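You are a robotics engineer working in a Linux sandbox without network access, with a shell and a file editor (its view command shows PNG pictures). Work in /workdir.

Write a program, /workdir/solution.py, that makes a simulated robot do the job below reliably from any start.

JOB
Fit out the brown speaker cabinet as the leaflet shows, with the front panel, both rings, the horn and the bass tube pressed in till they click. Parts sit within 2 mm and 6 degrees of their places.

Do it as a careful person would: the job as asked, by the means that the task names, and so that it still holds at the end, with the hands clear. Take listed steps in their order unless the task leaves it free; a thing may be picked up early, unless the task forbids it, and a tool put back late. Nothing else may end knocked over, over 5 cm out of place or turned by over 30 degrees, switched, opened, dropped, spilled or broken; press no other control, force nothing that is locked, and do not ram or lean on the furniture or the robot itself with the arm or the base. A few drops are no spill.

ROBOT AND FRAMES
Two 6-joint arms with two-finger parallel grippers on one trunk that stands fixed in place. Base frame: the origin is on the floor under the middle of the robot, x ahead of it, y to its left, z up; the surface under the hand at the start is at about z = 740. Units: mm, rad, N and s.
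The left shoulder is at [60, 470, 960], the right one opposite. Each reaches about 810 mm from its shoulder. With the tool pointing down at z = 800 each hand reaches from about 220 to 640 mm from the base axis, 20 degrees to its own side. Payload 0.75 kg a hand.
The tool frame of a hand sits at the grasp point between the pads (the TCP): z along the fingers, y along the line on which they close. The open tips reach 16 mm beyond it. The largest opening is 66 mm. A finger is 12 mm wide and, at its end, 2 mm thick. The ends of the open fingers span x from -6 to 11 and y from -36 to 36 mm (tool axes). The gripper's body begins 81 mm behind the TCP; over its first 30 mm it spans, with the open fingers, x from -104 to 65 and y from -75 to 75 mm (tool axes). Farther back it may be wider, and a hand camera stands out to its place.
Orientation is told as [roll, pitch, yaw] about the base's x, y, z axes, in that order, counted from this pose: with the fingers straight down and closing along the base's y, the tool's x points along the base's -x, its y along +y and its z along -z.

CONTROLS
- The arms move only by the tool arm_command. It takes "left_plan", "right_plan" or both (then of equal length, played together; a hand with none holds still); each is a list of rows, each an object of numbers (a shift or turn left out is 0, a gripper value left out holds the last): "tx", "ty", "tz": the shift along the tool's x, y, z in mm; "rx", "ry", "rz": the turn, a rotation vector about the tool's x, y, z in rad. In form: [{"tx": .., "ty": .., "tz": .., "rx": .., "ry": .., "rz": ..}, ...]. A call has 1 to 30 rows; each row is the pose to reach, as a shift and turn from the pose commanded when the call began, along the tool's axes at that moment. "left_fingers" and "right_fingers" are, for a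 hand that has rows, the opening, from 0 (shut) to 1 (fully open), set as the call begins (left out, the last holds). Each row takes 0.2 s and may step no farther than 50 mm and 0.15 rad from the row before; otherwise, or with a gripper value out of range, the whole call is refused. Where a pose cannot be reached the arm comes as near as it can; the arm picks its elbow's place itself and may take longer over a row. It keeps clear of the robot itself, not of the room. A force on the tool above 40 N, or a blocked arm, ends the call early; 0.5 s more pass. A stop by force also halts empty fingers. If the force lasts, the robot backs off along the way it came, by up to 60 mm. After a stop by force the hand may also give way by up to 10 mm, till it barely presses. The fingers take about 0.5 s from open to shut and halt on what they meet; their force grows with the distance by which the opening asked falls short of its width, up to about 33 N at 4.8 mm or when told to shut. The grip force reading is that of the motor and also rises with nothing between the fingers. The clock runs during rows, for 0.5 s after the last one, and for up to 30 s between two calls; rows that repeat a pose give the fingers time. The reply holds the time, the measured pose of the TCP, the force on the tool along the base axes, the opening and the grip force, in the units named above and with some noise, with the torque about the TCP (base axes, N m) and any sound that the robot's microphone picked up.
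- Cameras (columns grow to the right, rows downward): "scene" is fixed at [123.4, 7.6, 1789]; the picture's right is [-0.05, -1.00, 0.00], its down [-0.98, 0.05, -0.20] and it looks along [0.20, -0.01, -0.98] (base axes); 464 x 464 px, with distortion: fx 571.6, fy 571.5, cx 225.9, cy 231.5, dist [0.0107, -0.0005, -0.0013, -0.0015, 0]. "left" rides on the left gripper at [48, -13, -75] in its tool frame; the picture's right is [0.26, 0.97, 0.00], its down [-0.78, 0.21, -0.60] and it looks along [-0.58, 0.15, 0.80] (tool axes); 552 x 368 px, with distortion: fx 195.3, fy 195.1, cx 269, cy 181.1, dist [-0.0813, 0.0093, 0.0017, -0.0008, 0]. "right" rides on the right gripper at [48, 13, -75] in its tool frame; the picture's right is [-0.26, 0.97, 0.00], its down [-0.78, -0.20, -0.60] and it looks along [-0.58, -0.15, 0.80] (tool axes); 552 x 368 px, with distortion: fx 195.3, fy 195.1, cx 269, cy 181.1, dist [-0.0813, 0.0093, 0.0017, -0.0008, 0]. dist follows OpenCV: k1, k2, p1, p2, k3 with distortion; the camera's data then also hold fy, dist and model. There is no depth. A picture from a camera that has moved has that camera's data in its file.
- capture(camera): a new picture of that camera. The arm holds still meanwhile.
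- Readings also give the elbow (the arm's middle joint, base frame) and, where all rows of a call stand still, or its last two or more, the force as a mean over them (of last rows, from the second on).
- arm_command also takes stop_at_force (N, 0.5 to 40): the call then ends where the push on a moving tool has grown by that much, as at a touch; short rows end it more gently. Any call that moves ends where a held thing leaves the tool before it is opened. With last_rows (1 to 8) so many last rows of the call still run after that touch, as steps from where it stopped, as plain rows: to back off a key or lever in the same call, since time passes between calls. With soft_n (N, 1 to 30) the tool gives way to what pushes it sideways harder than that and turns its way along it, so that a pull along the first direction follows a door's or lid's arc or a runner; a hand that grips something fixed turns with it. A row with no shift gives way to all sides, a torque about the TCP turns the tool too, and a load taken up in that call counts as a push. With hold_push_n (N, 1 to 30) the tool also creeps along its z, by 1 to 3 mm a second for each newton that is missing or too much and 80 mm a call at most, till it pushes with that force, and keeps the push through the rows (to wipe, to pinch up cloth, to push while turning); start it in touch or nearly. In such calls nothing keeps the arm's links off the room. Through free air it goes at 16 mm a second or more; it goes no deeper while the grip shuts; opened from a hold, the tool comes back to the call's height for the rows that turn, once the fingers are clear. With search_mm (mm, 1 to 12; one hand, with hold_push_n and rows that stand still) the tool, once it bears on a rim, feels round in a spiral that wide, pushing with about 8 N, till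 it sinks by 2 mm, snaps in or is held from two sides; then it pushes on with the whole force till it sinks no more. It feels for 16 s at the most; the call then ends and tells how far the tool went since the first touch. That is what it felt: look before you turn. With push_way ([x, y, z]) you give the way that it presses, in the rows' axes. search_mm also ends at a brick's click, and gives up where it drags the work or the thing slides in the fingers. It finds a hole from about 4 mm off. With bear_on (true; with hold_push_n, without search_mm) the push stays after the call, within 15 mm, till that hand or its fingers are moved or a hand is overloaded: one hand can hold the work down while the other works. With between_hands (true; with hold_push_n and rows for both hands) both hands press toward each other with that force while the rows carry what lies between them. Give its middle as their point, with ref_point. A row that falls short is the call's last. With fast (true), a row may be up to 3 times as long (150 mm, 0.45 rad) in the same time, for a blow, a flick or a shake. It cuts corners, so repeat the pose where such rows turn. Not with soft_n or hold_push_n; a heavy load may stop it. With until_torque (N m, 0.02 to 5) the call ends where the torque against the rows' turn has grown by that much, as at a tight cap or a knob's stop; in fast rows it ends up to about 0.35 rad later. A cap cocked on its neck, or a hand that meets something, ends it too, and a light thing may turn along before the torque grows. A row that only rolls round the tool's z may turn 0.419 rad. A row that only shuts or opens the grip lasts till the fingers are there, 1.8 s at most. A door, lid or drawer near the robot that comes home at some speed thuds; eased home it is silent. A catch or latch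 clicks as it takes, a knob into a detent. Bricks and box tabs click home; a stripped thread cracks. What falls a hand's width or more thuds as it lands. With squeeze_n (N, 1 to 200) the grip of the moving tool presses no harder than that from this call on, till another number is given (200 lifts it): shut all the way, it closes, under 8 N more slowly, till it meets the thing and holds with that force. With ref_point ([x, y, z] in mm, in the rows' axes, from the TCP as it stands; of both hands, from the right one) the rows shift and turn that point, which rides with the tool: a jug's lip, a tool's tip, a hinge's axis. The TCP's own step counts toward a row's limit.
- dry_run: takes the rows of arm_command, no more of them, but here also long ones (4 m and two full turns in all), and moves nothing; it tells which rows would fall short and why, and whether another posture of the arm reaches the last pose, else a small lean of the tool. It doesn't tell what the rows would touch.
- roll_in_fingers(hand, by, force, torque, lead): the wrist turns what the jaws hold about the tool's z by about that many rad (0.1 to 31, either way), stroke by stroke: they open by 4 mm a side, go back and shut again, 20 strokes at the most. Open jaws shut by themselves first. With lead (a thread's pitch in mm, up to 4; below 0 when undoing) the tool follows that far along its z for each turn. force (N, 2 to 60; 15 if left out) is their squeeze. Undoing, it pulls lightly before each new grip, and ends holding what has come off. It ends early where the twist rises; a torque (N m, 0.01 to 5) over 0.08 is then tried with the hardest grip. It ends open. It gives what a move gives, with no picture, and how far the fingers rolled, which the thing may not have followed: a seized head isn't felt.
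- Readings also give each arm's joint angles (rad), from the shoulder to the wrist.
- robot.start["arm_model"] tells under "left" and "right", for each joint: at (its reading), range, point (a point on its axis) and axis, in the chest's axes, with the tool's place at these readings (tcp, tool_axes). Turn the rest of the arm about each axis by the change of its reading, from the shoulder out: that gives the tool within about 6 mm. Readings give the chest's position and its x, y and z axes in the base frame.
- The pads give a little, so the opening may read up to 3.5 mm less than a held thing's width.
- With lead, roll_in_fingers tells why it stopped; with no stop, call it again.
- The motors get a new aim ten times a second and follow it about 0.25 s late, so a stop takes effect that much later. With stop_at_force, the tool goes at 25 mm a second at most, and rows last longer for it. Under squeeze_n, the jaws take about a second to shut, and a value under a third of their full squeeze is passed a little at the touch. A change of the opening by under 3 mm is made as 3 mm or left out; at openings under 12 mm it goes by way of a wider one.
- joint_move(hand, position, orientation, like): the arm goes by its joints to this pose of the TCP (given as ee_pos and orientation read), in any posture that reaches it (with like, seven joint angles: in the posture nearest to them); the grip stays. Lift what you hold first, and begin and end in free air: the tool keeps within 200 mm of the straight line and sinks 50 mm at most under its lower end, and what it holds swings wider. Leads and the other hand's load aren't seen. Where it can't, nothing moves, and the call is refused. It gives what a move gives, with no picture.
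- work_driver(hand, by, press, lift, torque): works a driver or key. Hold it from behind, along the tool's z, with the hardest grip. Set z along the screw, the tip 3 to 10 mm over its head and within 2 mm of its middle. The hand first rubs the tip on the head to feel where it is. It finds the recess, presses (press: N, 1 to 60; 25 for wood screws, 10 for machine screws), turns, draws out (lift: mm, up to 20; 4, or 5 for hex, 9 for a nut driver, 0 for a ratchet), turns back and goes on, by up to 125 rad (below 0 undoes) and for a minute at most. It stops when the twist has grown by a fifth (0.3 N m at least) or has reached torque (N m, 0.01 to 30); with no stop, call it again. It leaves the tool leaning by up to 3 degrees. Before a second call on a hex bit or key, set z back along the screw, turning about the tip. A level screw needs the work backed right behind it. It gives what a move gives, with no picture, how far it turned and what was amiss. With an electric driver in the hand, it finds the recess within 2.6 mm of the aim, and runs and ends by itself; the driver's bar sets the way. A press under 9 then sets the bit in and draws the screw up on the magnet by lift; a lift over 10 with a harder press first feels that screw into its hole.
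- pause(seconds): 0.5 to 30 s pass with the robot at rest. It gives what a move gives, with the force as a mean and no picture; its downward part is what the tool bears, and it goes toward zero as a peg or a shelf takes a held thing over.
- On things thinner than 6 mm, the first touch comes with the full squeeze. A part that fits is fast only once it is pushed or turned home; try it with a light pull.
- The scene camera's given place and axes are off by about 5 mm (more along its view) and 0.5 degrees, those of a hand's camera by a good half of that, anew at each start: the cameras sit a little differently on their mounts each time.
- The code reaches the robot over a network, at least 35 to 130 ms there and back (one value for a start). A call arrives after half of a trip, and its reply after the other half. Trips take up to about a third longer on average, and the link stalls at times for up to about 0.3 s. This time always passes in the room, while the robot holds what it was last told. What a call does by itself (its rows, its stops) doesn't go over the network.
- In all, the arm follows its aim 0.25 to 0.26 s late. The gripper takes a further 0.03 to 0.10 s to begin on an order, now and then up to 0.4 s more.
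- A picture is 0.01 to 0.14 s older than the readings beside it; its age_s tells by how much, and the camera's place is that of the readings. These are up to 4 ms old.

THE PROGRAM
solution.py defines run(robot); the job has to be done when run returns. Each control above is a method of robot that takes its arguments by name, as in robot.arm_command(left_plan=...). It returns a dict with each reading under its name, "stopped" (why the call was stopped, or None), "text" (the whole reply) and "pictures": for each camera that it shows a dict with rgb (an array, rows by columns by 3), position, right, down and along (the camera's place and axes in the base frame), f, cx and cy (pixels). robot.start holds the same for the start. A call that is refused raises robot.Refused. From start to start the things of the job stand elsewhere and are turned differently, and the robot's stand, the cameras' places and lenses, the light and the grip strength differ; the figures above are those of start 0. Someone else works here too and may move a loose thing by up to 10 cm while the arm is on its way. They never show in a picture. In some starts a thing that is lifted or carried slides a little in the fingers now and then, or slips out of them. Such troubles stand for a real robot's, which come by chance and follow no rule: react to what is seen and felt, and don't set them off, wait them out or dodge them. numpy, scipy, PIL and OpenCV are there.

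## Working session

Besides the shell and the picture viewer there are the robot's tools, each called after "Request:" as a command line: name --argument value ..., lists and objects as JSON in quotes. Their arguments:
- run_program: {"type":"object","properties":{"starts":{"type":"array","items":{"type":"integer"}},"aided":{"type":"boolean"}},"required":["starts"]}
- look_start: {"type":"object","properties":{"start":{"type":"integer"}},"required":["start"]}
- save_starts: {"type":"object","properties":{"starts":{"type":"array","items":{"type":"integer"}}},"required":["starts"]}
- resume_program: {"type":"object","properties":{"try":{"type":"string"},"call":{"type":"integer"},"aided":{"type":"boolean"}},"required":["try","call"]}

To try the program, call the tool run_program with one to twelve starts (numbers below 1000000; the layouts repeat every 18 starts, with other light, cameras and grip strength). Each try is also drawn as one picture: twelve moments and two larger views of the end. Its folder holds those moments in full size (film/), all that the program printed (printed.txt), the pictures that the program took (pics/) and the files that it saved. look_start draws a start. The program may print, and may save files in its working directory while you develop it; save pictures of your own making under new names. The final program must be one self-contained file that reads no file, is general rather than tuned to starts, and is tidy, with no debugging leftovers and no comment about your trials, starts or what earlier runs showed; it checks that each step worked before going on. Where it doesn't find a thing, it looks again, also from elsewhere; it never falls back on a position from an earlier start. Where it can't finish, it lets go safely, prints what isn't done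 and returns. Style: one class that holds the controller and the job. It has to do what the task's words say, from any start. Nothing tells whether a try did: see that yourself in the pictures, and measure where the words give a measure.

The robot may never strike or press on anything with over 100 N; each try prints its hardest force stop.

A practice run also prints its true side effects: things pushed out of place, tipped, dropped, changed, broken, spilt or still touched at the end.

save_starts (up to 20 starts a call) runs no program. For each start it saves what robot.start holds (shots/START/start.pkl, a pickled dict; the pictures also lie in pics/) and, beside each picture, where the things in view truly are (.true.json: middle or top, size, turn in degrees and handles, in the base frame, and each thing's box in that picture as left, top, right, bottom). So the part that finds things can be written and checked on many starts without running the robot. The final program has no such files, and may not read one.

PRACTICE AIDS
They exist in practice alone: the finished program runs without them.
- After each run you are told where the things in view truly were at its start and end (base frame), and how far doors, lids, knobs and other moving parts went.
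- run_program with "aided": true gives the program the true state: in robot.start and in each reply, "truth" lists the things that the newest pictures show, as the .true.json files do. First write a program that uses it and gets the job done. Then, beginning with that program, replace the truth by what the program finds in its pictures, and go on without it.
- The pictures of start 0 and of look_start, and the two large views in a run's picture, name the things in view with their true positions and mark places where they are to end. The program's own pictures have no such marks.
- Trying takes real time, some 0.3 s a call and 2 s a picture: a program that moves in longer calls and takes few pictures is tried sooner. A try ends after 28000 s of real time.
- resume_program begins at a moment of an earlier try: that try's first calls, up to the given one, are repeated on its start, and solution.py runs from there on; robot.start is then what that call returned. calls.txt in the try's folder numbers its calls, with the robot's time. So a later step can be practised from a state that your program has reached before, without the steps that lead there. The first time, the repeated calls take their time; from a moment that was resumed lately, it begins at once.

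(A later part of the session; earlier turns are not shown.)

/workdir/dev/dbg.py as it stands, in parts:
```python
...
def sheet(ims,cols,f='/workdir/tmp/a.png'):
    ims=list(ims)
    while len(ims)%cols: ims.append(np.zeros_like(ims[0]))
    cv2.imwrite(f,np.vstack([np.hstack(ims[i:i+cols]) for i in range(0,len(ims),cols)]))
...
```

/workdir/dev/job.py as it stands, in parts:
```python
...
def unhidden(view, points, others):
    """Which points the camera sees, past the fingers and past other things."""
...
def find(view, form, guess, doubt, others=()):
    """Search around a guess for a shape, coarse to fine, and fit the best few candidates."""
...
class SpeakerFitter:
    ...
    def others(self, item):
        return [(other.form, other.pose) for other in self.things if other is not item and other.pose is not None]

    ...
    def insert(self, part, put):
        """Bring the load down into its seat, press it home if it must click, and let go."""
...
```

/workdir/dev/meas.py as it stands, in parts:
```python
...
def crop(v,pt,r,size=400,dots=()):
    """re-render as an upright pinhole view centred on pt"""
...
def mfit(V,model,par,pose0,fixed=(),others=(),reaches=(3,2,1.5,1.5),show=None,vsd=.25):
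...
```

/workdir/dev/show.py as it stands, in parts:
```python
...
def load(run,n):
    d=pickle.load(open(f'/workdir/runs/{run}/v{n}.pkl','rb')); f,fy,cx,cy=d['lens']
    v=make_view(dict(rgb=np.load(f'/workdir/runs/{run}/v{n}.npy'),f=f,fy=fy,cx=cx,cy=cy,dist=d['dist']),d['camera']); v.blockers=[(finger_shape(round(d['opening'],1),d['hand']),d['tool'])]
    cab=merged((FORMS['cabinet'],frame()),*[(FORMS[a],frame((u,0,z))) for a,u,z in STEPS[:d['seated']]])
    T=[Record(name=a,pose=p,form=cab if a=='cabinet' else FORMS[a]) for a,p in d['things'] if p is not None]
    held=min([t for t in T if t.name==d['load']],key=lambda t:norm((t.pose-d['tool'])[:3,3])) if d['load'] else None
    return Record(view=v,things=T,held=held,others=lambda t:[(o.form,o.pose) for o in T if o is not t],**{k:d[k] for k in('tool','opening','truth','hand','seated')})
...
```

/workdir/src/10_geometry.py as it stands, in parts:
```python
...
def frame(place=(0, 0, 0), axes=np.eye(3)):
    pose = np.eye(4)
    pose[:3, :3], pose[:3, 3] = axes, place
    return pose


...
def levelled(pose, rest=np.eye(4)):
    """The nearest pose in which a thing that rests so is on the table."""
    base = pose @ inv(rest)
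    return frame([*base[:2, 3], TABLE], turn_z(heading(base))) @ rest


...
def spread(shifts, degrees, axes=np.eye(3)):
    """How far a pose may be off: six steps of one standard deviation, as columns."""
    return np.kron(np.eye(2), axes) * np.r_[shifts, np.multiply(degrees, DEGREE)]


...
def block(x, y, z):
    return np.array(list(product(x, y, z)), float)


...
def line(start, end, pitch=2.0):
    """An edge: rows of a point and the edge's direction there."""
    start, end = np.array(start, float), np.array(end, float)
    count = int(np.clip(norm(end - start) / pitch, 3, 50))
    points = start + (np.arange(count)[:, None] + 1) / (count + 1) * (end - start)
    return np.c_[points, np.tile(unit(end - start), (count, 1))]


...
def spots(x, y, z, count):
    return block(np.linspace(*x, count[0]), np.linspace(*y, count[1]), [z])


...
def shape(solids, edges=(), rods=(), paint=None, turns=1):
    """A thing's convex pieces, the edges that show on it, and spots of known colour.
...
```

```bash
cd /workdir; cut -c1-230 runs/031_start36/printed.txt | head -85
```

```text
 207   325s STATE 2 foam real 0 cpu 0
 207   325s plan foam 9.0 left w38 tilt 12 drop 7 seat (1s)
 220   342s   lower left -0.5 calls 3 miss [-0.2 0.2 0.5][0.0 0.4 0.0] F [-0.2 0.8 1.5]
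 221   344s   shut w31.0 8.2
 223   346s   load  q0.55 [-0.5 -0.0 -0.4][-0.1 -0.8 0.1] q0.57 [-0.4 -0.0 -0.6][-0.3 -0.9 0.3] w30.0 T[560.0 306.0 790.0] y1.0 t1 z[771.0, 808.0]
 226   354s   load  q0.55 [-0.3 0.0 -0.6][-0.1 -0.7 -0.0] q0.56 [-0.3 0.2 -0.8][-0.4 -0.8 -0.0] w30.0 T[456.0 27.0 848.0] y-82.0 t2 z[829.0, 867.0]
 240   366s   load  q0.49 [-0.4 0.0 -0.5][0.0 -0.4 -0.0] q0.55 [0.7 0.2 -2.0][-0.3 0.5 0.1] w30.0 T[455.0 28.0 781.0] y-82.0 t2 z[762.0, 800.0]
 244   369s   load SLID q0.43 [-0.4 0.0 -0.5][0.1 -0.5 -0.0] q0.50 [0.7 0.1 -2.0][-0.1 -0.3 0.3] w30.0 T[456.0 27.0 775.0] y-82.0 t1 z[756.0, 793.0]
 250   374s   steady 6 [1.4 -0.5 -0.7][0.4 -0.2 -0.0] F [-2.0 2.0 3.1]
 250   374s   lower left -6.3 calls 0 miss [1.4 -0.5 6.3][0.4 -0.2 -0.0] F [-2.0 2.0 3.1]
 253   378s   seated q0.96 n61 [-1.5 0.5 0.4][-0.5 -0.3 0.1]
 253   378s STATE 3 board real 47 cpu 3
 253   378s plan board 2.4 left w23 tilt 0 drop 0 seat (0s)
 267   394s   lower left 0.6 calls 4 miss [-0.8 0.1 -0.6][-0.1 0.3 0.5] F [-0.4 0.3 1.0]
 268   396s   shut w22.4 33.2
 270   397s   load  q0.71 [-0.1 0.1 0.1][0.0 -1.0 -0.1] q0.74 [-0.2 0.2 -0.1][-0.3 -2.3 -0.8] w22.4 T[288.0 218.0 778.0] y-9.0 t0 z[767.0, 789.0]
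 273   404s   load  q0.75 [-0.1 0.0 0.1][0.1 -0.8 -0.1] q0.78 [-0.1 0.1 -0.1][0.1 -2.0 -0.4] w22.4 T[369.0 16.0 839.0] y-80.0 t2 z[828.0, 851.0]
 287   416s   load  q0.72 [0.0 0.0 0.1][0.1 -0.1 0.0] q0.77 [0.2 0.3 -0.5][0.0 -0.7 -0.6] w22.4 T[370.0 15.0 773.0] y-81.0 t1 z[762.0, 785.0]
 292   420s   lower left 1.6 calls 5 miss [-0.2 0.8 -1.6][0.2 0.2 0.0] F [-1.9 0.4 13.0]
 293   420s   load SLID q0.70 [0.1 0.0 0.1][0.1 0.1 -0.0] q0.79 [0.2 0.3 -1.1][-0.3 -2.2 -1.1] w22.4 T[370.0 14.0 769.0] y-81.0 t0 z[758.0, 780.0]
 295   422s   steady 2 [-0.4 -0.2 -8.8][0.0 0.2 0.1] F [-4.1 4.9 3.6]
 298   425s   lower left 8.9 calls 3 miss [-1.4 0.7 -8.9][-0.2 0.3 0.3] F [-5.9 9.2 12.5]
 301   429s   seated q0.81 n118 [-0.7 0.5 5.7][2.2 -0.3 -0.7]
 301   429s STATE 4 panel real 97 cpu 6
 301   429s plan panel 2.5 right w59 tilt 6 drop 0 seat (0s)
 315   454s   lower left -0.1 calls 3 miss [0.5 1.0 0.1][0.1 -0.1 0.2] F [-0.9 -0.5 2.0]
 316   456s   shut w58.1 33.5
 318   458s   load  q0.79 [-0.5 -0.0 0.1][-0.2 -0.0 -0.1] q0.78 [-0.6 0.0 0.1][-0.5 0.0 -0.0] w58.1 T[387.0 -131.0 771.0] y-94.0 t0 z[762.0, 779.0]
 320   462s   sight cabinet FAIL None [0.0 0.0 0.0][0.0 0.0 0.0] T[385.0 16.0 771.0] y-82.0 t0 z[740.0, 802.0]
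 320   462s   seek cabinet 1 False
 331   492s   seek cabinet 4 [390.7 10.6 7.7]
Trying again: the cabinet wasn't where it had been seen.
 331   492s plan panel 1.8 right w59 tilt 6 drop 0 seat (0s)
 336   516s   sight cabinet FAIL None [0.0 0.0 0.0][0.0 0.0 0.0] T[385.0 16.0 771.0] y-82.0 t0 z[740.0, 802.0]
 336   516s   seek cabinet 1 False
 347   548s   seek cabinet 4 [390.6 10.7 7.8]
Trying again: the cabinet wasn't where it had been seen.
 347   548s plan panel 1.8 right w59 tilt 6 drop 0 seat (0s)
 352   573s   load  q0.75 [-0.4 -0.0 0.1][-0.1 0.2 -0.0] q0.76 [-0.4 0.0 0.1][-0.5 0.2 -0.0] w58.1 T[384.0 15.0 828.0] y-82.0 t1 z[818.0, 838.0]
 355   575s   load  q0.74 [-0.4 -0.0 0.2][-0.2 0.2 -0.1] q0.74 [-0.4 0.0 0.2][-0.6 0.2 -0.0] w58.1 T[386.0 16.0 819.0] y-81.0 t0 z[811.0, 827.0]
 359   578s   load  q0.72 [-0.4 0.0 0.1][-0.1 0.2 -0.1] q0.73 [-0.4 0.1 0.1][-0.4 0.2 -0.1] w58.1 T[388.0 12.0 810.0] y-82.0 t0 z[802.0, 818.0]
 365   584s   steady 6 [0.4 0.2 -7.8][-0.4 0.2 0.0] F [-0.7 -2.5 -1.5]
 369   587s   lower left 5.0 calls 4 miss [-0.3 -0.6 -5.0][-1.3 0.6 -0.0] F [1.1 1.7 7.4]
[372]  heard: snap
 375   594s   press False [-0.1 -0.1 -6.8][-0.0 -0.4 0.1] [-1.5 -1.5 7.9]z822.9 [0.9 2.5 17.4]z822.4 [1.0 2.7 22.6]z821.1 [-1.4 -1.9 26.7]z820.8 [0.2 0.4 28.6]z818.9 [-3.8 -5.7 -0.8]z819.1
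 378   598s   sight cabinet  q0.96 n80 [0.7 -2.0 -0.6][-0.0 0.1 -0.1] T[386.0 14.0 771.0] y-82.0 t0 z[740.0, 802.0]
 378   598s   seated q0.77 n277 [-0.4 -0.0 1.2][-0.2 -0.1 0.2]
 378   598s STATE 5 tweeter real 279 cpu 28
 378   598s plan tweeter 4.2 right w32 tilt 6 drop 2 seat (0s)
 393   616s   lower left -0.0 calls 4 miss [-0.4 0.4 0.0][0.0 0.2 0.1] F [-0.6 0.2 1.6]
 394   617s   shut w30.4 33.2
 396   619s   load  q0.47 [0.4 -0.0 0.1][-0.1 -0.4 0.0] q0.52 [1.0 -0.0 -0.6][-0.2 0.9 0.0] w30.4 T[315.0 -341.0 780.0] y-127.0 t1 z[768.0, 792.0]
 399   628s   sight cabinet  q0.81 n207 [-0.4 -0.9 0.9][-0.7 -0.1 0.1] T[386.0 14.0 771.0] y-82.0 t0 z[740.0, 802.0]
 399   628s   load  q0.53 [0.5 -0.0 0.2][-0.1 -0.2 0.0] q0.57 [1.2 -0.1 -0.3][0.0 1.5 -0.0] w30.4 T[400.0 13.0 844.0] y-3.0 t2 z[831.0, 856.0]
 404   632s   load  q0.52 [0.4 -0.0 0.1][-0.1 -0.4 0.0] q0.57 [0.8 -0.1 -0.1][-0.0 0.5 0.0] w30.4 T[400.0 16.0 831.0] y-3.0 t1 z[819.0, 843.0]
 407   634s   load  q0.52 [0.4 -0.0 0.1][-0.0 -0.4 0.0] q0.51 [0.4 -0.1 0.2][0.1 -0.2 -0.0] w30.4 T[400.0 15.0 825.0] y-3.0 t1 z[814.0, 837.0]
 413   639s   steady 6 [0.3 -0.1 -13.9][-0.5 0.3 -0.1] F [-0.3 -1.5 -1.0]
 416   642s   lower left -0.2 calls 3 miss [0.4 0.0 0.2][-0.9 0.7 0.0] F [5.7 6.0 -0.4]
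 419   645s   seated q0.78 n80 [-1.0 -1.2 2.5][0.1 0.1 0.0]
 419   645s STATE 6 woofer real 328 cpu 30
 419   645s plan woofer 3.5 right w52 tilt 0 drop 2 seat (0s)
 419   645s plan woofer 3.4 right w52 tilt 0 drop 2 seat (0s)
 422   652s   sight woofer  q0.96 n144 [-0.2 -0.2 1.5][0.0 -0.1 0.0] T[402.0 -222.0 756.0] y99.0 t0 z[740.0, 771.0]
 432   660s   lower left 0.1 calls 2 miss [-0.4 0.5 -0.1][-0.2 0.2 -0.1] F [-0.5 -0.7 0.1]
 433   662s   shut w50.2 33.0
 435   664s   load  q0.88 [-0.1 0.0 0.1][0.0 0.3 -0.0] q0.88 [-0.1 0.0 0.1][-0.0 0.2 0.0] w50.2 T[403.0 -222.0 782.0] y99.0 t0 z[766.0, 797.0]
 437   668s   load  q0.78 [0.1 0.0 -0.1][0.1 0.4 -0.0] q0.79 [0.4 0.0 -0.3][0.1 0.9 -0.0] w50.2 T[350.0 8.0 851.0] y113.0 t1 z[835.0, 867.0]
 445   675s   load  q0.68 [0.0 0.0 -0.1][0.1 0.2 -0.0] q0.68 [0.3 -0.1 -0.2][0.4 0.6 -0.0] w50.2 T[350.0 8.0 821.0] y113.0 t2 z[804.0, 837.0]
 451   679s   sight cabinet  q0.60 n259 [-0.7 0.8 0.7][0.2 0.1 0.1] T[386.0 14.0 771.0] y-82.0 t0 z[740.0, 802.0]
 451   679s   load  q0.73 [-0.1 0.0 -0.1][0.1 0.1 -0.0] q0.73 [0.1 0.0 -0.2][0.1 0.3 -0.0] w50.2 T[350.0 6.0 812.0] y113.0 t2 z[795.0, 828.0]
 454   682s   steady 3 [0.1 -0.4 -9.4][0.1 0.0 0.0] F [-3.2 -5.6 -0.8]
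 460   687s   lower left -0.1 calls 6 miss [-0.9 -0.5 0.1][0.4 -0.3 0.2] F [-4.1 -6.8 3.0]
 463   691s   seated q0.81 n144 [0.4 -0.0 1.9][-0.6 -0.1 0.0]
 463   691s STATE 7 woofer real 376 cpu 32
 463   691s plan woofer 5.9 right w52 tilt 18 drop 4 seat (0s)
 467   700s   sight woofer  q0.85 n159 [-0.6 0.5 1.5][-0.1 0.0 -0.0] T[290.0 -226.0 756.0] y-108.0 t0 z[740.0, 771.0]
 477   709s   lower left 0.1 calls 4 miss [0.4 -0.2 -0.1][-0.1 -0.1 -0.2] F [0.4 0.0 2.0]
 478   710s   shut w50.2 33.2
 480   712s   load  q0.84 [-0.2 -0.0 -0.3][0.0 -0.1 -0.0] q0.83 [-0.2 -0.1 -0.3][0.1 -0.1 -0.0] w50.2 T[294.0 -222.0 785.0] y-109.0 t1 z[769.0, 801.0]
 483   721s   load  q0.77 [-0.1 -0.0 -0.3][0.0 -0.1 -0.0] q0.79 [0.1 -0.1 -0.5][0.2 0.0 -0.1] w50.2 T[448.0 20.0 848.0] y-6.0 t2 z[832.0, 865.0]
 491   728s   sight cabinet  q0.53 n200 [-0.2 0.4 -1.4][-0.0 0.1 -0.2] T[386.0 14.0 771.0] y-82.0 t0 z[740.0, 802.0]
 491   728s   load  q0.78 [-0.1 -0.0 -0.4][-0.0 -0.2 0.0] q0.80 [0.2 -0.0 -0.8][0.1 0.1 -0.0] w50.2 T[449.0 24.0 822.0] y-5.0 t2 z[805.0, 838.0]
 495   731s   sight cabinet FAIL q0.47 n182 [0.0 0.0 0.0][0.0 0.0 0.0] T[386.0 14.0 771.0] y-82.0 t0 z[740.0, 802.0]
 495   731s   seek cabinet 1 False
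Trying again: the right arm has no free way.
```

View /workdir/runs/031_start36/film.png

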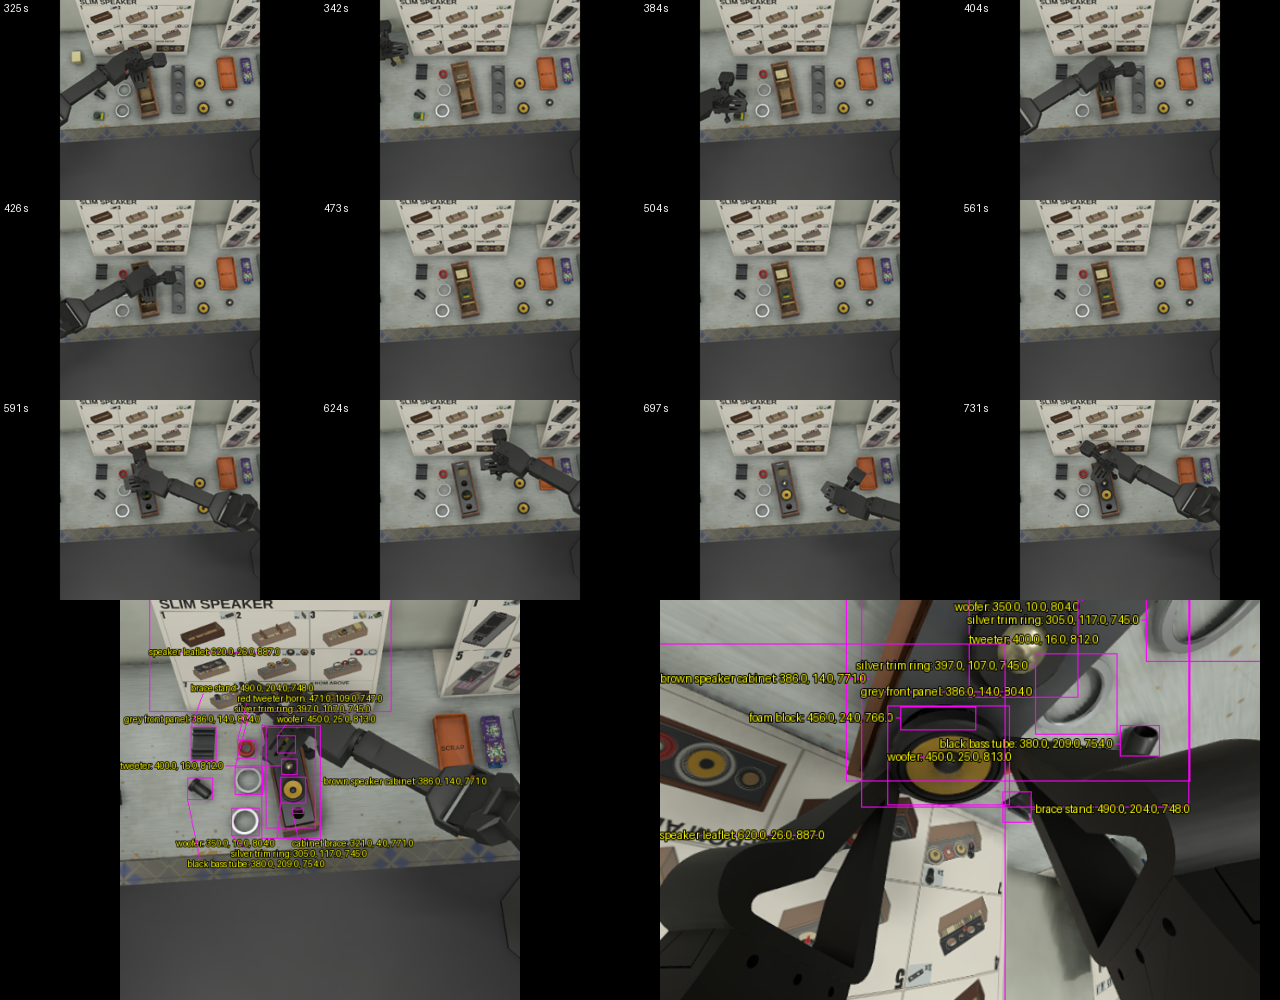

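```bash
cd /workdir/dev; python3 -c "
import json;d=json.load(open('/workdir/shots/0/pics/000_scene.true.json'));print({k:v for k,v in d.items() if k!='things'});print([t for t in d['things'] if 'cabinet' in t['name'] or 'board' in t['name'] or 'foam' in t['name']][:4])"; R=50 python3 show.py 031_start36 253r 273r 301r 301 287r 293r
```

```text
{'time_s': 0.0}
[{'name': 'brown speaker cabinet', 'centre': [386.0, 9.0, 771.0], 'size': [76.0, 232.0, 62.0], 'yaw': -84.0, 'tilt': 0, 'foot_top_z': [740.0, 802.0], 'box': [183, 137, 246, 274]}, {'name': 'green crossover board', 'centre': [288.0, 217.0, 751.0], 'size': [36.0, 46.0, 22.0], 'yaw': -8.0, 'tilt': 0, 'foot_top_z': [740.0, 762.0], 'box': [89, 257, 116, 279]}, {'name': 'foam block', 'centre': [556.0, 309.0, 758.0], 'size': [48.0, 38.0, 36.0], 'yaw': 2.0, 'tilt': 0, 'foot_top_z': [740.0, 776.0], 'box': [37, 114, 63, 145]}, {'name': 'cabinet brace', 'centre': [467.0, 205.0, 768.0], 'size': [59.0, 6.0, 47.0], 'yaw': -94.0, 'tilt': 0, 'foot_top_z': [745.0, 792.0], 'box': [88, 165, 123, 176]}]
drawn
```

View /workdir/tmp/a.png

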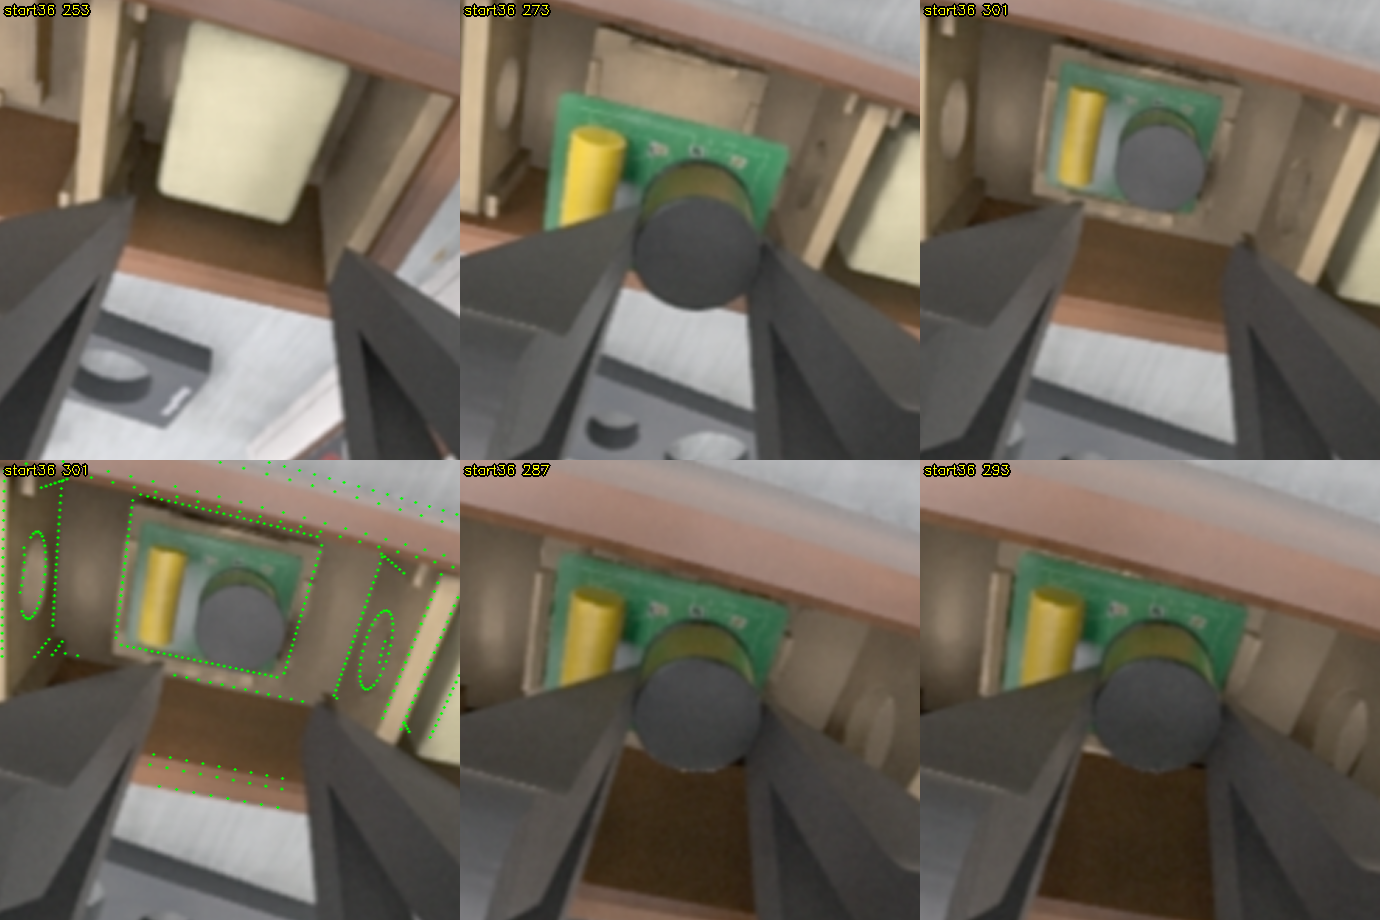

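```bash
cd /workdir/dev; cat pfit.py meas.py | head -90; ls ../runs/020_start36/*.npy ../runs/020_start40/*.npy | wc -l
```

```text
from sfm import *
from scipy.optimize import least_squares
def cyl(r0,z0,r1,z1,c=(0,0),n=20):
    return hull(np.vstack([circ(r0,z0,c,n)[0],circ(r1,z1,c,n)[0]]))
def sil(r0,z0,r1,z1,eye,c=(0,0),n=6):
    """the two contour lines of a cone as seen from eye"""
    e=eye[:2]-c; D=np.hypot(*e); re=r0+(r1-r0)*(eye[2]-z0)/(z1-z0); a=np.arccos(np.clip(re/D,-1,1)); out=[]
    for s in(1,-1):
        t=np.arctan2(e[1],e[0])+s*a; u=np.array([np.cos(t),np.sin(t)]); A=np.r_[c+r0*u,z0];B=np.r_[c+r1*u,z1]
        out.append((A+np.linspace(.2,.8,n)[:,None]*(B-A),np.tile(unit(B-A),(n,1))))
    return out
def sg(a,b,n=8):
    a,b=np.array(a,float),np.array(b,float); return a+np.linspace(.1,.9,n)[:,None]*(b-a),np.tile(unit(b-a),(n,1))
def pfit(views,model,par,fixed=(),poses=None,Rs=(3,2,1.5,1.2),minsep=2.2,gmin=4,occ=(),pw=None,free_pose=False,verbose=True):
    """views: (h,c,last,camera pose in the object's frame); model(par,eye)->({name:[(P,T)..]},solids)"""
    names=[k for k in par if k not in fixed]; par=dict(par); x0=np.array([par[k] for k in names],float)
    def flat(par,eye):
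        E,S=model(par,eye); P=[];Tn=[];nm=[];ids=[]
        for k,v in E.items():
            for p,t in v: P.append(p);Tn.append(t);nm+=[k]*len(p);ids+=[len(P)]*len(p)
        return np.vstack(P),np.vstack(Tn),np.array(nm),np.array(ids),S
    def pose(par): return expm(np.array([par.get(k,0) for k in('X','Y','Z','RX','RY','RZ')],float)*[1,1,1,.01745,.01745,.01745])
    for Rr in Rs:
        A=[];b=[];N=[];dots=[]
        for h,c,last,Pw in views:
            M=inv(Pw)@pose(par); eye=inv(M)[:3,3]; P,Tn,nm,ids,S=flat(par,eye); S=S() ; mt=mount(h,c,last)
            Pc=ap(M,P); uv,n=pixnorm(c,Pc,Tn@M[:3,:3].T); ok=inview(c,uv,Pc)
            for s in S: ok&=~blocked(eye,P,s,-.35)
            for s in occ: ok&=~blocked(Pw[:3,3],ap(pose(par),P),s,1.5)
            for fs in finger_solids(last[h+'_width']): ok&=~blocked(mt[:3,3],ap(mt,Pc),fs,4)
            k=np.where(ok)[0]
            if len(k)<3: dots.append(np.zeros((0,2))); continue
            D=uv[k][:,None]-uv[k][None]; dn=np.abs((D*n[k][None]).sum(2)); near=(np.linalg.norm(D,axis=2)<5)&(dn<minsep)&(ids[k][:,None]!=ids[k][None])&(np.abs(n[k]@n[k].T)>.8)
            k=k[~near.any(1)]
            if len(k)<1: dots.append(np.zeros((0,2))); continue
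            d,g=measure(c,uv[k],n[k],Rr); dots.append(uv[k]); d=d[g>gmin]; k=k[g>gmin]; J=[]
            for q in names:
                p2=dict(par); p2[q]+=.02; M2=inv(Pw)@pose(p2)
                J.append(((projc(c,ap(M2,flat(p2,eye)[0][k]))-uv[k])*n[k]).sum(1)/.02)
            A.append(np.array(J).T);b.append(d);N.append(nm[k])
        A=np.vstack(A);b=np.concatenate(b);N=np.concatenate(N);x=np.zeros(len(names)); cur=np.array([par[k] for k in names])
        for it in range(10):
            r=b-A@x; w=1/(1+(r/(Rr*.3))**2)**2; Hh=A.T@(w[:,None]*A)+.05*np.eye(len(x)); x=np.linalg.solve(Hh,A.T@(w*b)+.05*(x0-cur))
        for q,d in zip(names,x): par[q]+=d
    sd=np.sqrt(np.diag(inv(Hh)))*.5
    if verbose:
        print(', '.join(f'{q}={par[q]:.2f}±{s:.2f}' for q,s in zip(names,sd)))
        print('  '+'; '.join(f'{k} n{(N==k).sum()} m{np.median(np.abs(r[N==k])):.2f}' for k in np.unique(N)))
    return par,dots,pose(par)
def zoom(c,dots,size=520,pad=12):
    lo=dots.min(0)-pad;hi=dots.max(0)+pad;sc=size/max(hi-lo); M=np.array([[sc,0,-lo[0]*sc],[0,sc,-lo[1]*sc]])
    im=cv2.warpAffine((255*(c['rgb'][:,:,::-1]/255.)**.65).astype(np.uint8),M,(size,size),flags=cv2.INTER_CUBIC)
    for u in dots: cv2.circle(im,tuple(np.round((u-lo)*sc*16).astype(int)),14,(0,255,0),-1,cv2.LINE_AA,4)
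    return im
def sheet(ims,cols,f='/workdir/tmp/a.png'):
    ims=list(ims)
    while len(ims)%cols: ims.append(np.zeros_like(ims[0]))
    cv2.imwrite(f,np.vstack([np.hstack(ims[i:i+cols]) for i in range(0,len(ims),cols)]))
from dbg import *
def views(run='016_start3'):
    L=pickle.load(open(f'/workdir/runs/{run}/log.pkl','rb')); out=[]
    for s in L['shots']:
        if s['hand']=='scene': continue
        rig=L['rig'][s['hand']]; tool=forward(rig,s['joints']); v=make_view(s['pic'],tool@rig.mount); v.blockers=[(finger_shape(round(s['opening'],1),s['hand']),tool)]; v.tag=s['tag']; v.hand=s['hand']; v.rgb=s['pic']['rgb']; out.append(v)
    return out
def crop(v,pt,r,size=400,dots=()):
    """re-render as an upright pinhole view centred on pt"""
    eye=v.camera[:3,3]; w=unit(pt-eye); u=unit(np.cross(w,Z)); d=np.cross(w,u); g=np.linspace(-r,r,size)
    P=pt+g[None,:,None]*u+g[:,None,None]*d
    im=cv2.remap(v.image[:,:,::-1].copy(),project(v,P)[0].astype(np.float32),None,cv2.INTER_CUBIC)
    im=(255*np.clip(im/225.,0,1)**.6).astype(np.uint8)
    for D,col in zip(dots,[(0,255,0),(255,0,255),(255,255,0)]*5):
        Q=D-eye; Q=Q*norm(pt-eye)/(Q@w)[:,None]; 
        for x,y in np.c_[Q@u,Q@d]: cv2.circle(im,(int((x+r)/(2*r)*(size-1)*16),int((y+r)/(2*r)*(size-1)*16)),10,col,-1,cv2.LINE_AA,4)
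    return label(im,'%d deg %d'%(np.arcsin(-w[2])/DEGREE,norm(pt-eye)))
POS=dict(woofer=(380,-250,16,34),tweeter=(289,-254,12,24),board=(363,205,10,36),block=(299,267,18,40),brace=(485,229,28,48),ring=(295,81,5,36),horn=(468,134,7,27),tube=(295,178,14,32),stand=(508,232,14,55),panel=(395,-135,8,110))
def mfit(V,model,par,pose0,fixed=(),others=(),reaches=(3,2,1.5,1.5),show=None,vsd=.25):
    par=dict(X=0,Y=0,Z=0,RX=0,RY=0,RZ=0)|par; names=[k for k in par if k not in fixed]; x0=np.array([par[k] for k in names],float); sh=np.zeros((len(V),3))
    par={k:v+(0 if k in fixed else .013+.003*i) for i,(k,v) in enumerate(par.items())}
    pose=lambda p: nudged(pose0,np.array([p[k] for k in('X','Y','Z','RX','RY','RZ')])*[1,1,1,DEGREE,DEGREE,DEGREE])
    def out(p,eye):
        s,e,r=model(Record(**p))[:3]; return Record(edges=e,rods=r)
    for reach in reaches:
        A=[];b=[];N=[];dots=[]; form=shape(*model(Record(**par))[:3])
        for i,v in enumerate(V):
            P=shifted(pose(par),sh[i]); eye=carry(inv(P),v.camera[:3,3]); E,num=outline(form,eye); ok=in_sight(v,form,P,E[:,:3],others); k=np.nonzero(ok)[0]
            px,_,n=project_edges(v,carry(P,E[k,:3]),E[k,3:]@P[:3,:3].T); D=px[:,None]-px
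            cr=((norm(D,axis=2)<5)&(np.abs((D*n).sum(2))<1.8)&(num[k][:,None]>num[k])&(np.abs(n@n.T)>.8)).any(1) if len(k) else np.zeros(0,bool)
            k,px,n=k[~cr],px[~cr],n[~cr]; dots.append(carry(P,E[k,:3]))
            if len(k)<3: continue
62
```

```bash
cd /workdir/dev; sed -n 28,60p meas.py; cat > vs.py <<'EOF'
"""views of runs, with the camera put in the cabinet's frame"""
from show import *
from meas import crop,mfit
import re
def cabviews(runs,test,refit=True):
    out=[]
    for run in runs:
        for f in sorted(glob.glob(f'/workdir/runs/{run}/v*.pkl'),key=lambda f:int(re.findall(r'v(\d+)\.pkl',f)[0])):
            n=int(re.findall(r'v(\d+)\.pkl',f)[0]); raw=pickle.load(open(f,'rb')); raw=Record(**raw,n=n,dist_=norm(raw['camera'][:3,3]-raw['things'][0][1][:3,3]))
            if not test(raw): continue
            d=load(run,n); cab=d.things[0]; v=d.view; P=cab.pose
            if refit:
                r=find(v,cab.form,levelled(P),spread([3,3,2],[.5,.5,1.5]),d.others(cab))
                if not r or r.quality<.45 or r.count<150: continue
                P=r.pose; v.q=r.quality; v.count=r.count
            v.camera=inv(P)@v.camera; v.blockers=[(a,inv(P)@b) for a,b in v.blockers+([(d.held.form,d.held.pose)] if d.held else [])]; v.n=n; v.run=run; v.seated=d.seated; v.cab=cab.form; out.append(v)
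    return out
EOF
cat > ../tmp/n1.py <<'EOF'
import sys; sys.path.insert(0,'/workdir/dev')
from vs import *
V=cabviews(['020_start36','020_start38','020_start40','020_start44','022_start36'],lambda r:r.seated<3 and r.dist_<330)
pts=spots((-44,14),(-24,24),20,(4,4))
V=[v for v in V if unhidden(v,pts,[(v.cab,frame())]).mean()>.5]; print(len(V)); pickle.dump(V,open('/workdir/tmp/nest.pkl','wb'))
V.sort(key=lambda v:norm(v.camera[:3,3]-[-15,0,18])); S=[]
for v in V:
    if all(norm(v.camera[:3,3]-w.camera[:3,3])>25 for w in S): S.append(v)
print([(v.run,v.n,v.camera[:3,3].round()) for v in S[:6]])
sheet([crop(v,np.array([-15,0,18.]),42,460) for v in S[:6]],3); print('drawn')
EOF
python3 ../tmp/n1.py
```

```text
            P=shifted(pose(par),sh[i]); eye=carry(inv(P),v.camera[:3,3]); E,num=outline(form,eye); ok=in_sight(v,form,P,E[:,:3],others); k=np.nonzero(ok)[0]
            px,_,n=project_edges(v,carry(P,E[k,:3]),E[k,3:]@P[:3,:3].T); D=px[:,None]-px
            cr=((norm(D,axis=2)<5)&(np.abs((D*n).sum(2))<1.8)&(num[k][:,None]>num[k])&(np.abs(n@n.T)>.8)).any(1) if len(k) else np.zeros(0,bool)
            k,px,n=k[~cr],px[~cr],n[~cr]; dots.append(carry(P,E[k,:3]))
            if len(k)<3: continue
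            d,f=edge_offsets(v,px,n,reach); k,px,n,d=k[f],px[f],n[f],d[f]; J=np.zeros((len(k),len(names)+3*len(V)))
            for j,q in enumerate(names):
                p2=dict(par); p2[q]+=1e-3; E2=outline(out(p2,eye),eye)[0]
                if len(E2)!=len(E): p2[q]-=2e-3; E2=2*E-outline(out(p2,eye),eye)[0]; p2=par
                J[:,j]=((project(v,carry(shifted(pose(p2),sh[i]),E2[k,:3]))[0]-px)*n).sum(1)/1e-3
            for j in range(3): J[:,len(names)+3*i+j]=((project(v,carry(P,E[k,:3])+.01*np.eye(3)[j])[0]-px)*n).sum(1)/.01
            A.append(J);b.append(d);N.append(num[k])
        A=np.vstack(A);b=np.concatenate(b);N=np.concatenate(N);x=np.zeros(A.shape[1]); cur=np.r_[np.array([par[k] for k in names])-x0,sh.ravel()]; pr=np.r_[[.05]*len(names),[1/vsd**2]*sh.size]
        for it in range(10):
            r=b-A@x; w=1/(1+(r/(reach*.3))**2)**2; H=A.T@(w[:,None]*A)+np.diag(pr); x=np.linalg.solve(H,A.T@(w*b)-pr*cur)
        for q,d in zip(names,x): par[q]+=d
        sh+=x[len(names):].reshape(-1,3)
    sd=np.sqrt(np.diag(inv(H)))*.5
    print(', '.join(f'{q}={par[q]:.2f}'+(f'±{s:.1f}' if s>.15 else '') for q,s in zip(names,sd)),'| view rms %.2f'%sh.std())
    print('   '+' '.join(f'{k}:{(N==k).sum()}/{np.median(np.abs(r[N==k])):.2f}' for k in np.unique(N)))
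    return par,pose(par),dots
29
[('022_start36', 207, array([ 20.,  64., 171.])), ('020_start38', 157, array([-80.,  44., 174.])), ('020_start44', 145, array([-78., -44., 194.])), ('022_start36', 141, array([ 18.,  57., 214.])), ('020_start38', 109, array([-81.,  45., 213.])), ('020_start40', 29, array([ 45., -31., 255.]))]
drawn
```

View /workdir/tmp/a.png

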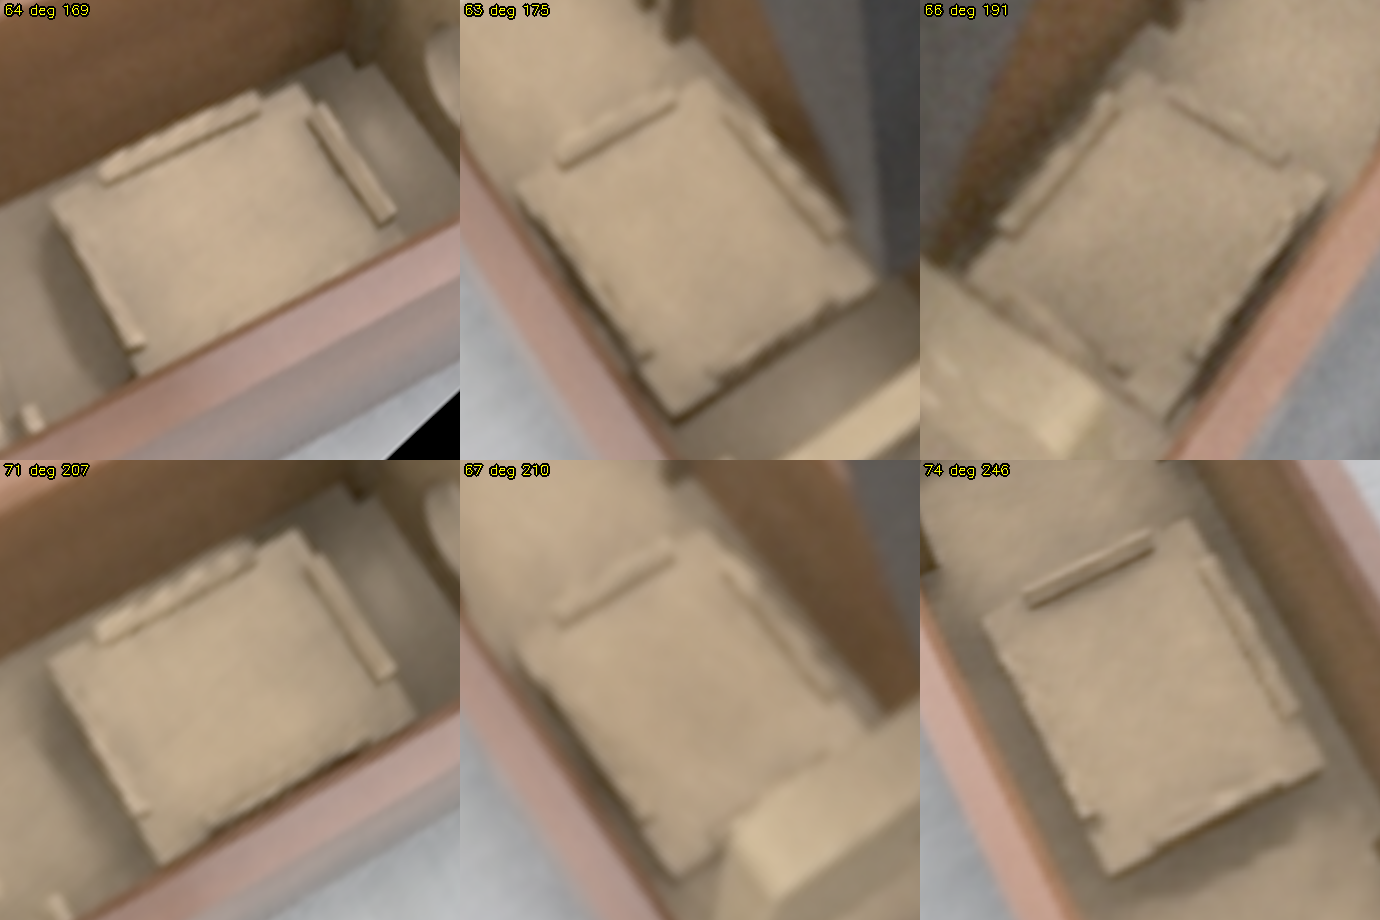

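```bash
cd /workdir/dev; cat > ../tmp/n2.py <<'EOF'
import sys; sys.path.insert(0,'/workdir/dev')
from vs import *
V=pickle.load(open('/workdir/tmp/nest.pkl','rb'))
walls=shape(FORMS['cabinet'].solids[2:])
def model(p):
    e=[]
    for a,b in product((1,-1),(1,-1)):
        e+=[line((p.u+a*p.a,b*p.b,p.z),(p.u+a*p.a,b*15.5,p.z),1.),line((p.u+a*p.a,b*p.b,p.z),(p.u+a*19,b*p.b,p.z),1.)]
    for a in (1,-1):
        e+=[line((p.u+a*p.fa,-12,p.fz),(p.u+a*p.fa,12,p.fz)),line((p.u-15,a*p.fb,p.fz),(p.u+15,a*p.fb,p.fz))]
    return [block((-40,10),(-20,20),(0,16))],e,[]
for z in (16,18,20):
    par,P,dots=mfit(V,model,dict(u=-15,a=26.5,b=21.5,z=z,fa=27,fb=22,fz=z+5),frame(),fixed=('X','Y','Z','RX','RY','RZ'),others=[(walls,frame())],vsd=.15)
S=[]; o=sorted(range(len(V)),key=lambda i:norm(V[i].camera[:3,3]-[-15,0,18]))
for i in o:
    if all(norm(V[i].camera[:3,3]-V[j].camera[:3,3])>25 for j in S): S.append(i)
sheet([crop(V[i],np.array([-15,0,18.]),42,460,[dots[i]]) for i in S[:6]],3); print('drawn')
EOF
python3 ../tmp/n2.py
```

```text
u=-15.21, a=26.85, b=21.89, z=17.96, fa=26.79, fb=21.81, fz=23.29 | view rms 0.03
   0:120/0.12 1:109/0.05 2:172/0.10 3:189/0.06 4:119/0.06 5:99/0.07 6:124/0.13 7:158/0.05 8:303/0.18 9:258/0.13 10:266/0.13 11:363/0.21
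u=-15.21, a=26.85, b=21.89, z=17.96, fa=26.79, fb=21.81, fz=23.29 | view rms 0.03
   0:120/0.13 1:109/0.05 2:172/0.10 3:189/0.06 4:119/0.06 5:99/0.07 6:124/0.12 7:158/0.05 8:303/0.18 9:258/0.13 10:266/0.13 11:363/0.21
u=-15.21, a=26.85, b=21.89, z=17.96, fa=26.79, fb=21.81, fz=23.29 | view rms 0.03
   0:120/0.13 1:109/0.05 2:172/0.09 3:189/0.06 4:119/0.06 5:99/0.07 6:124/0.12 7:158/0.05 8:303/0.18 9:258/0.13 10:266/0.13 11:363/0.21
drawn
```

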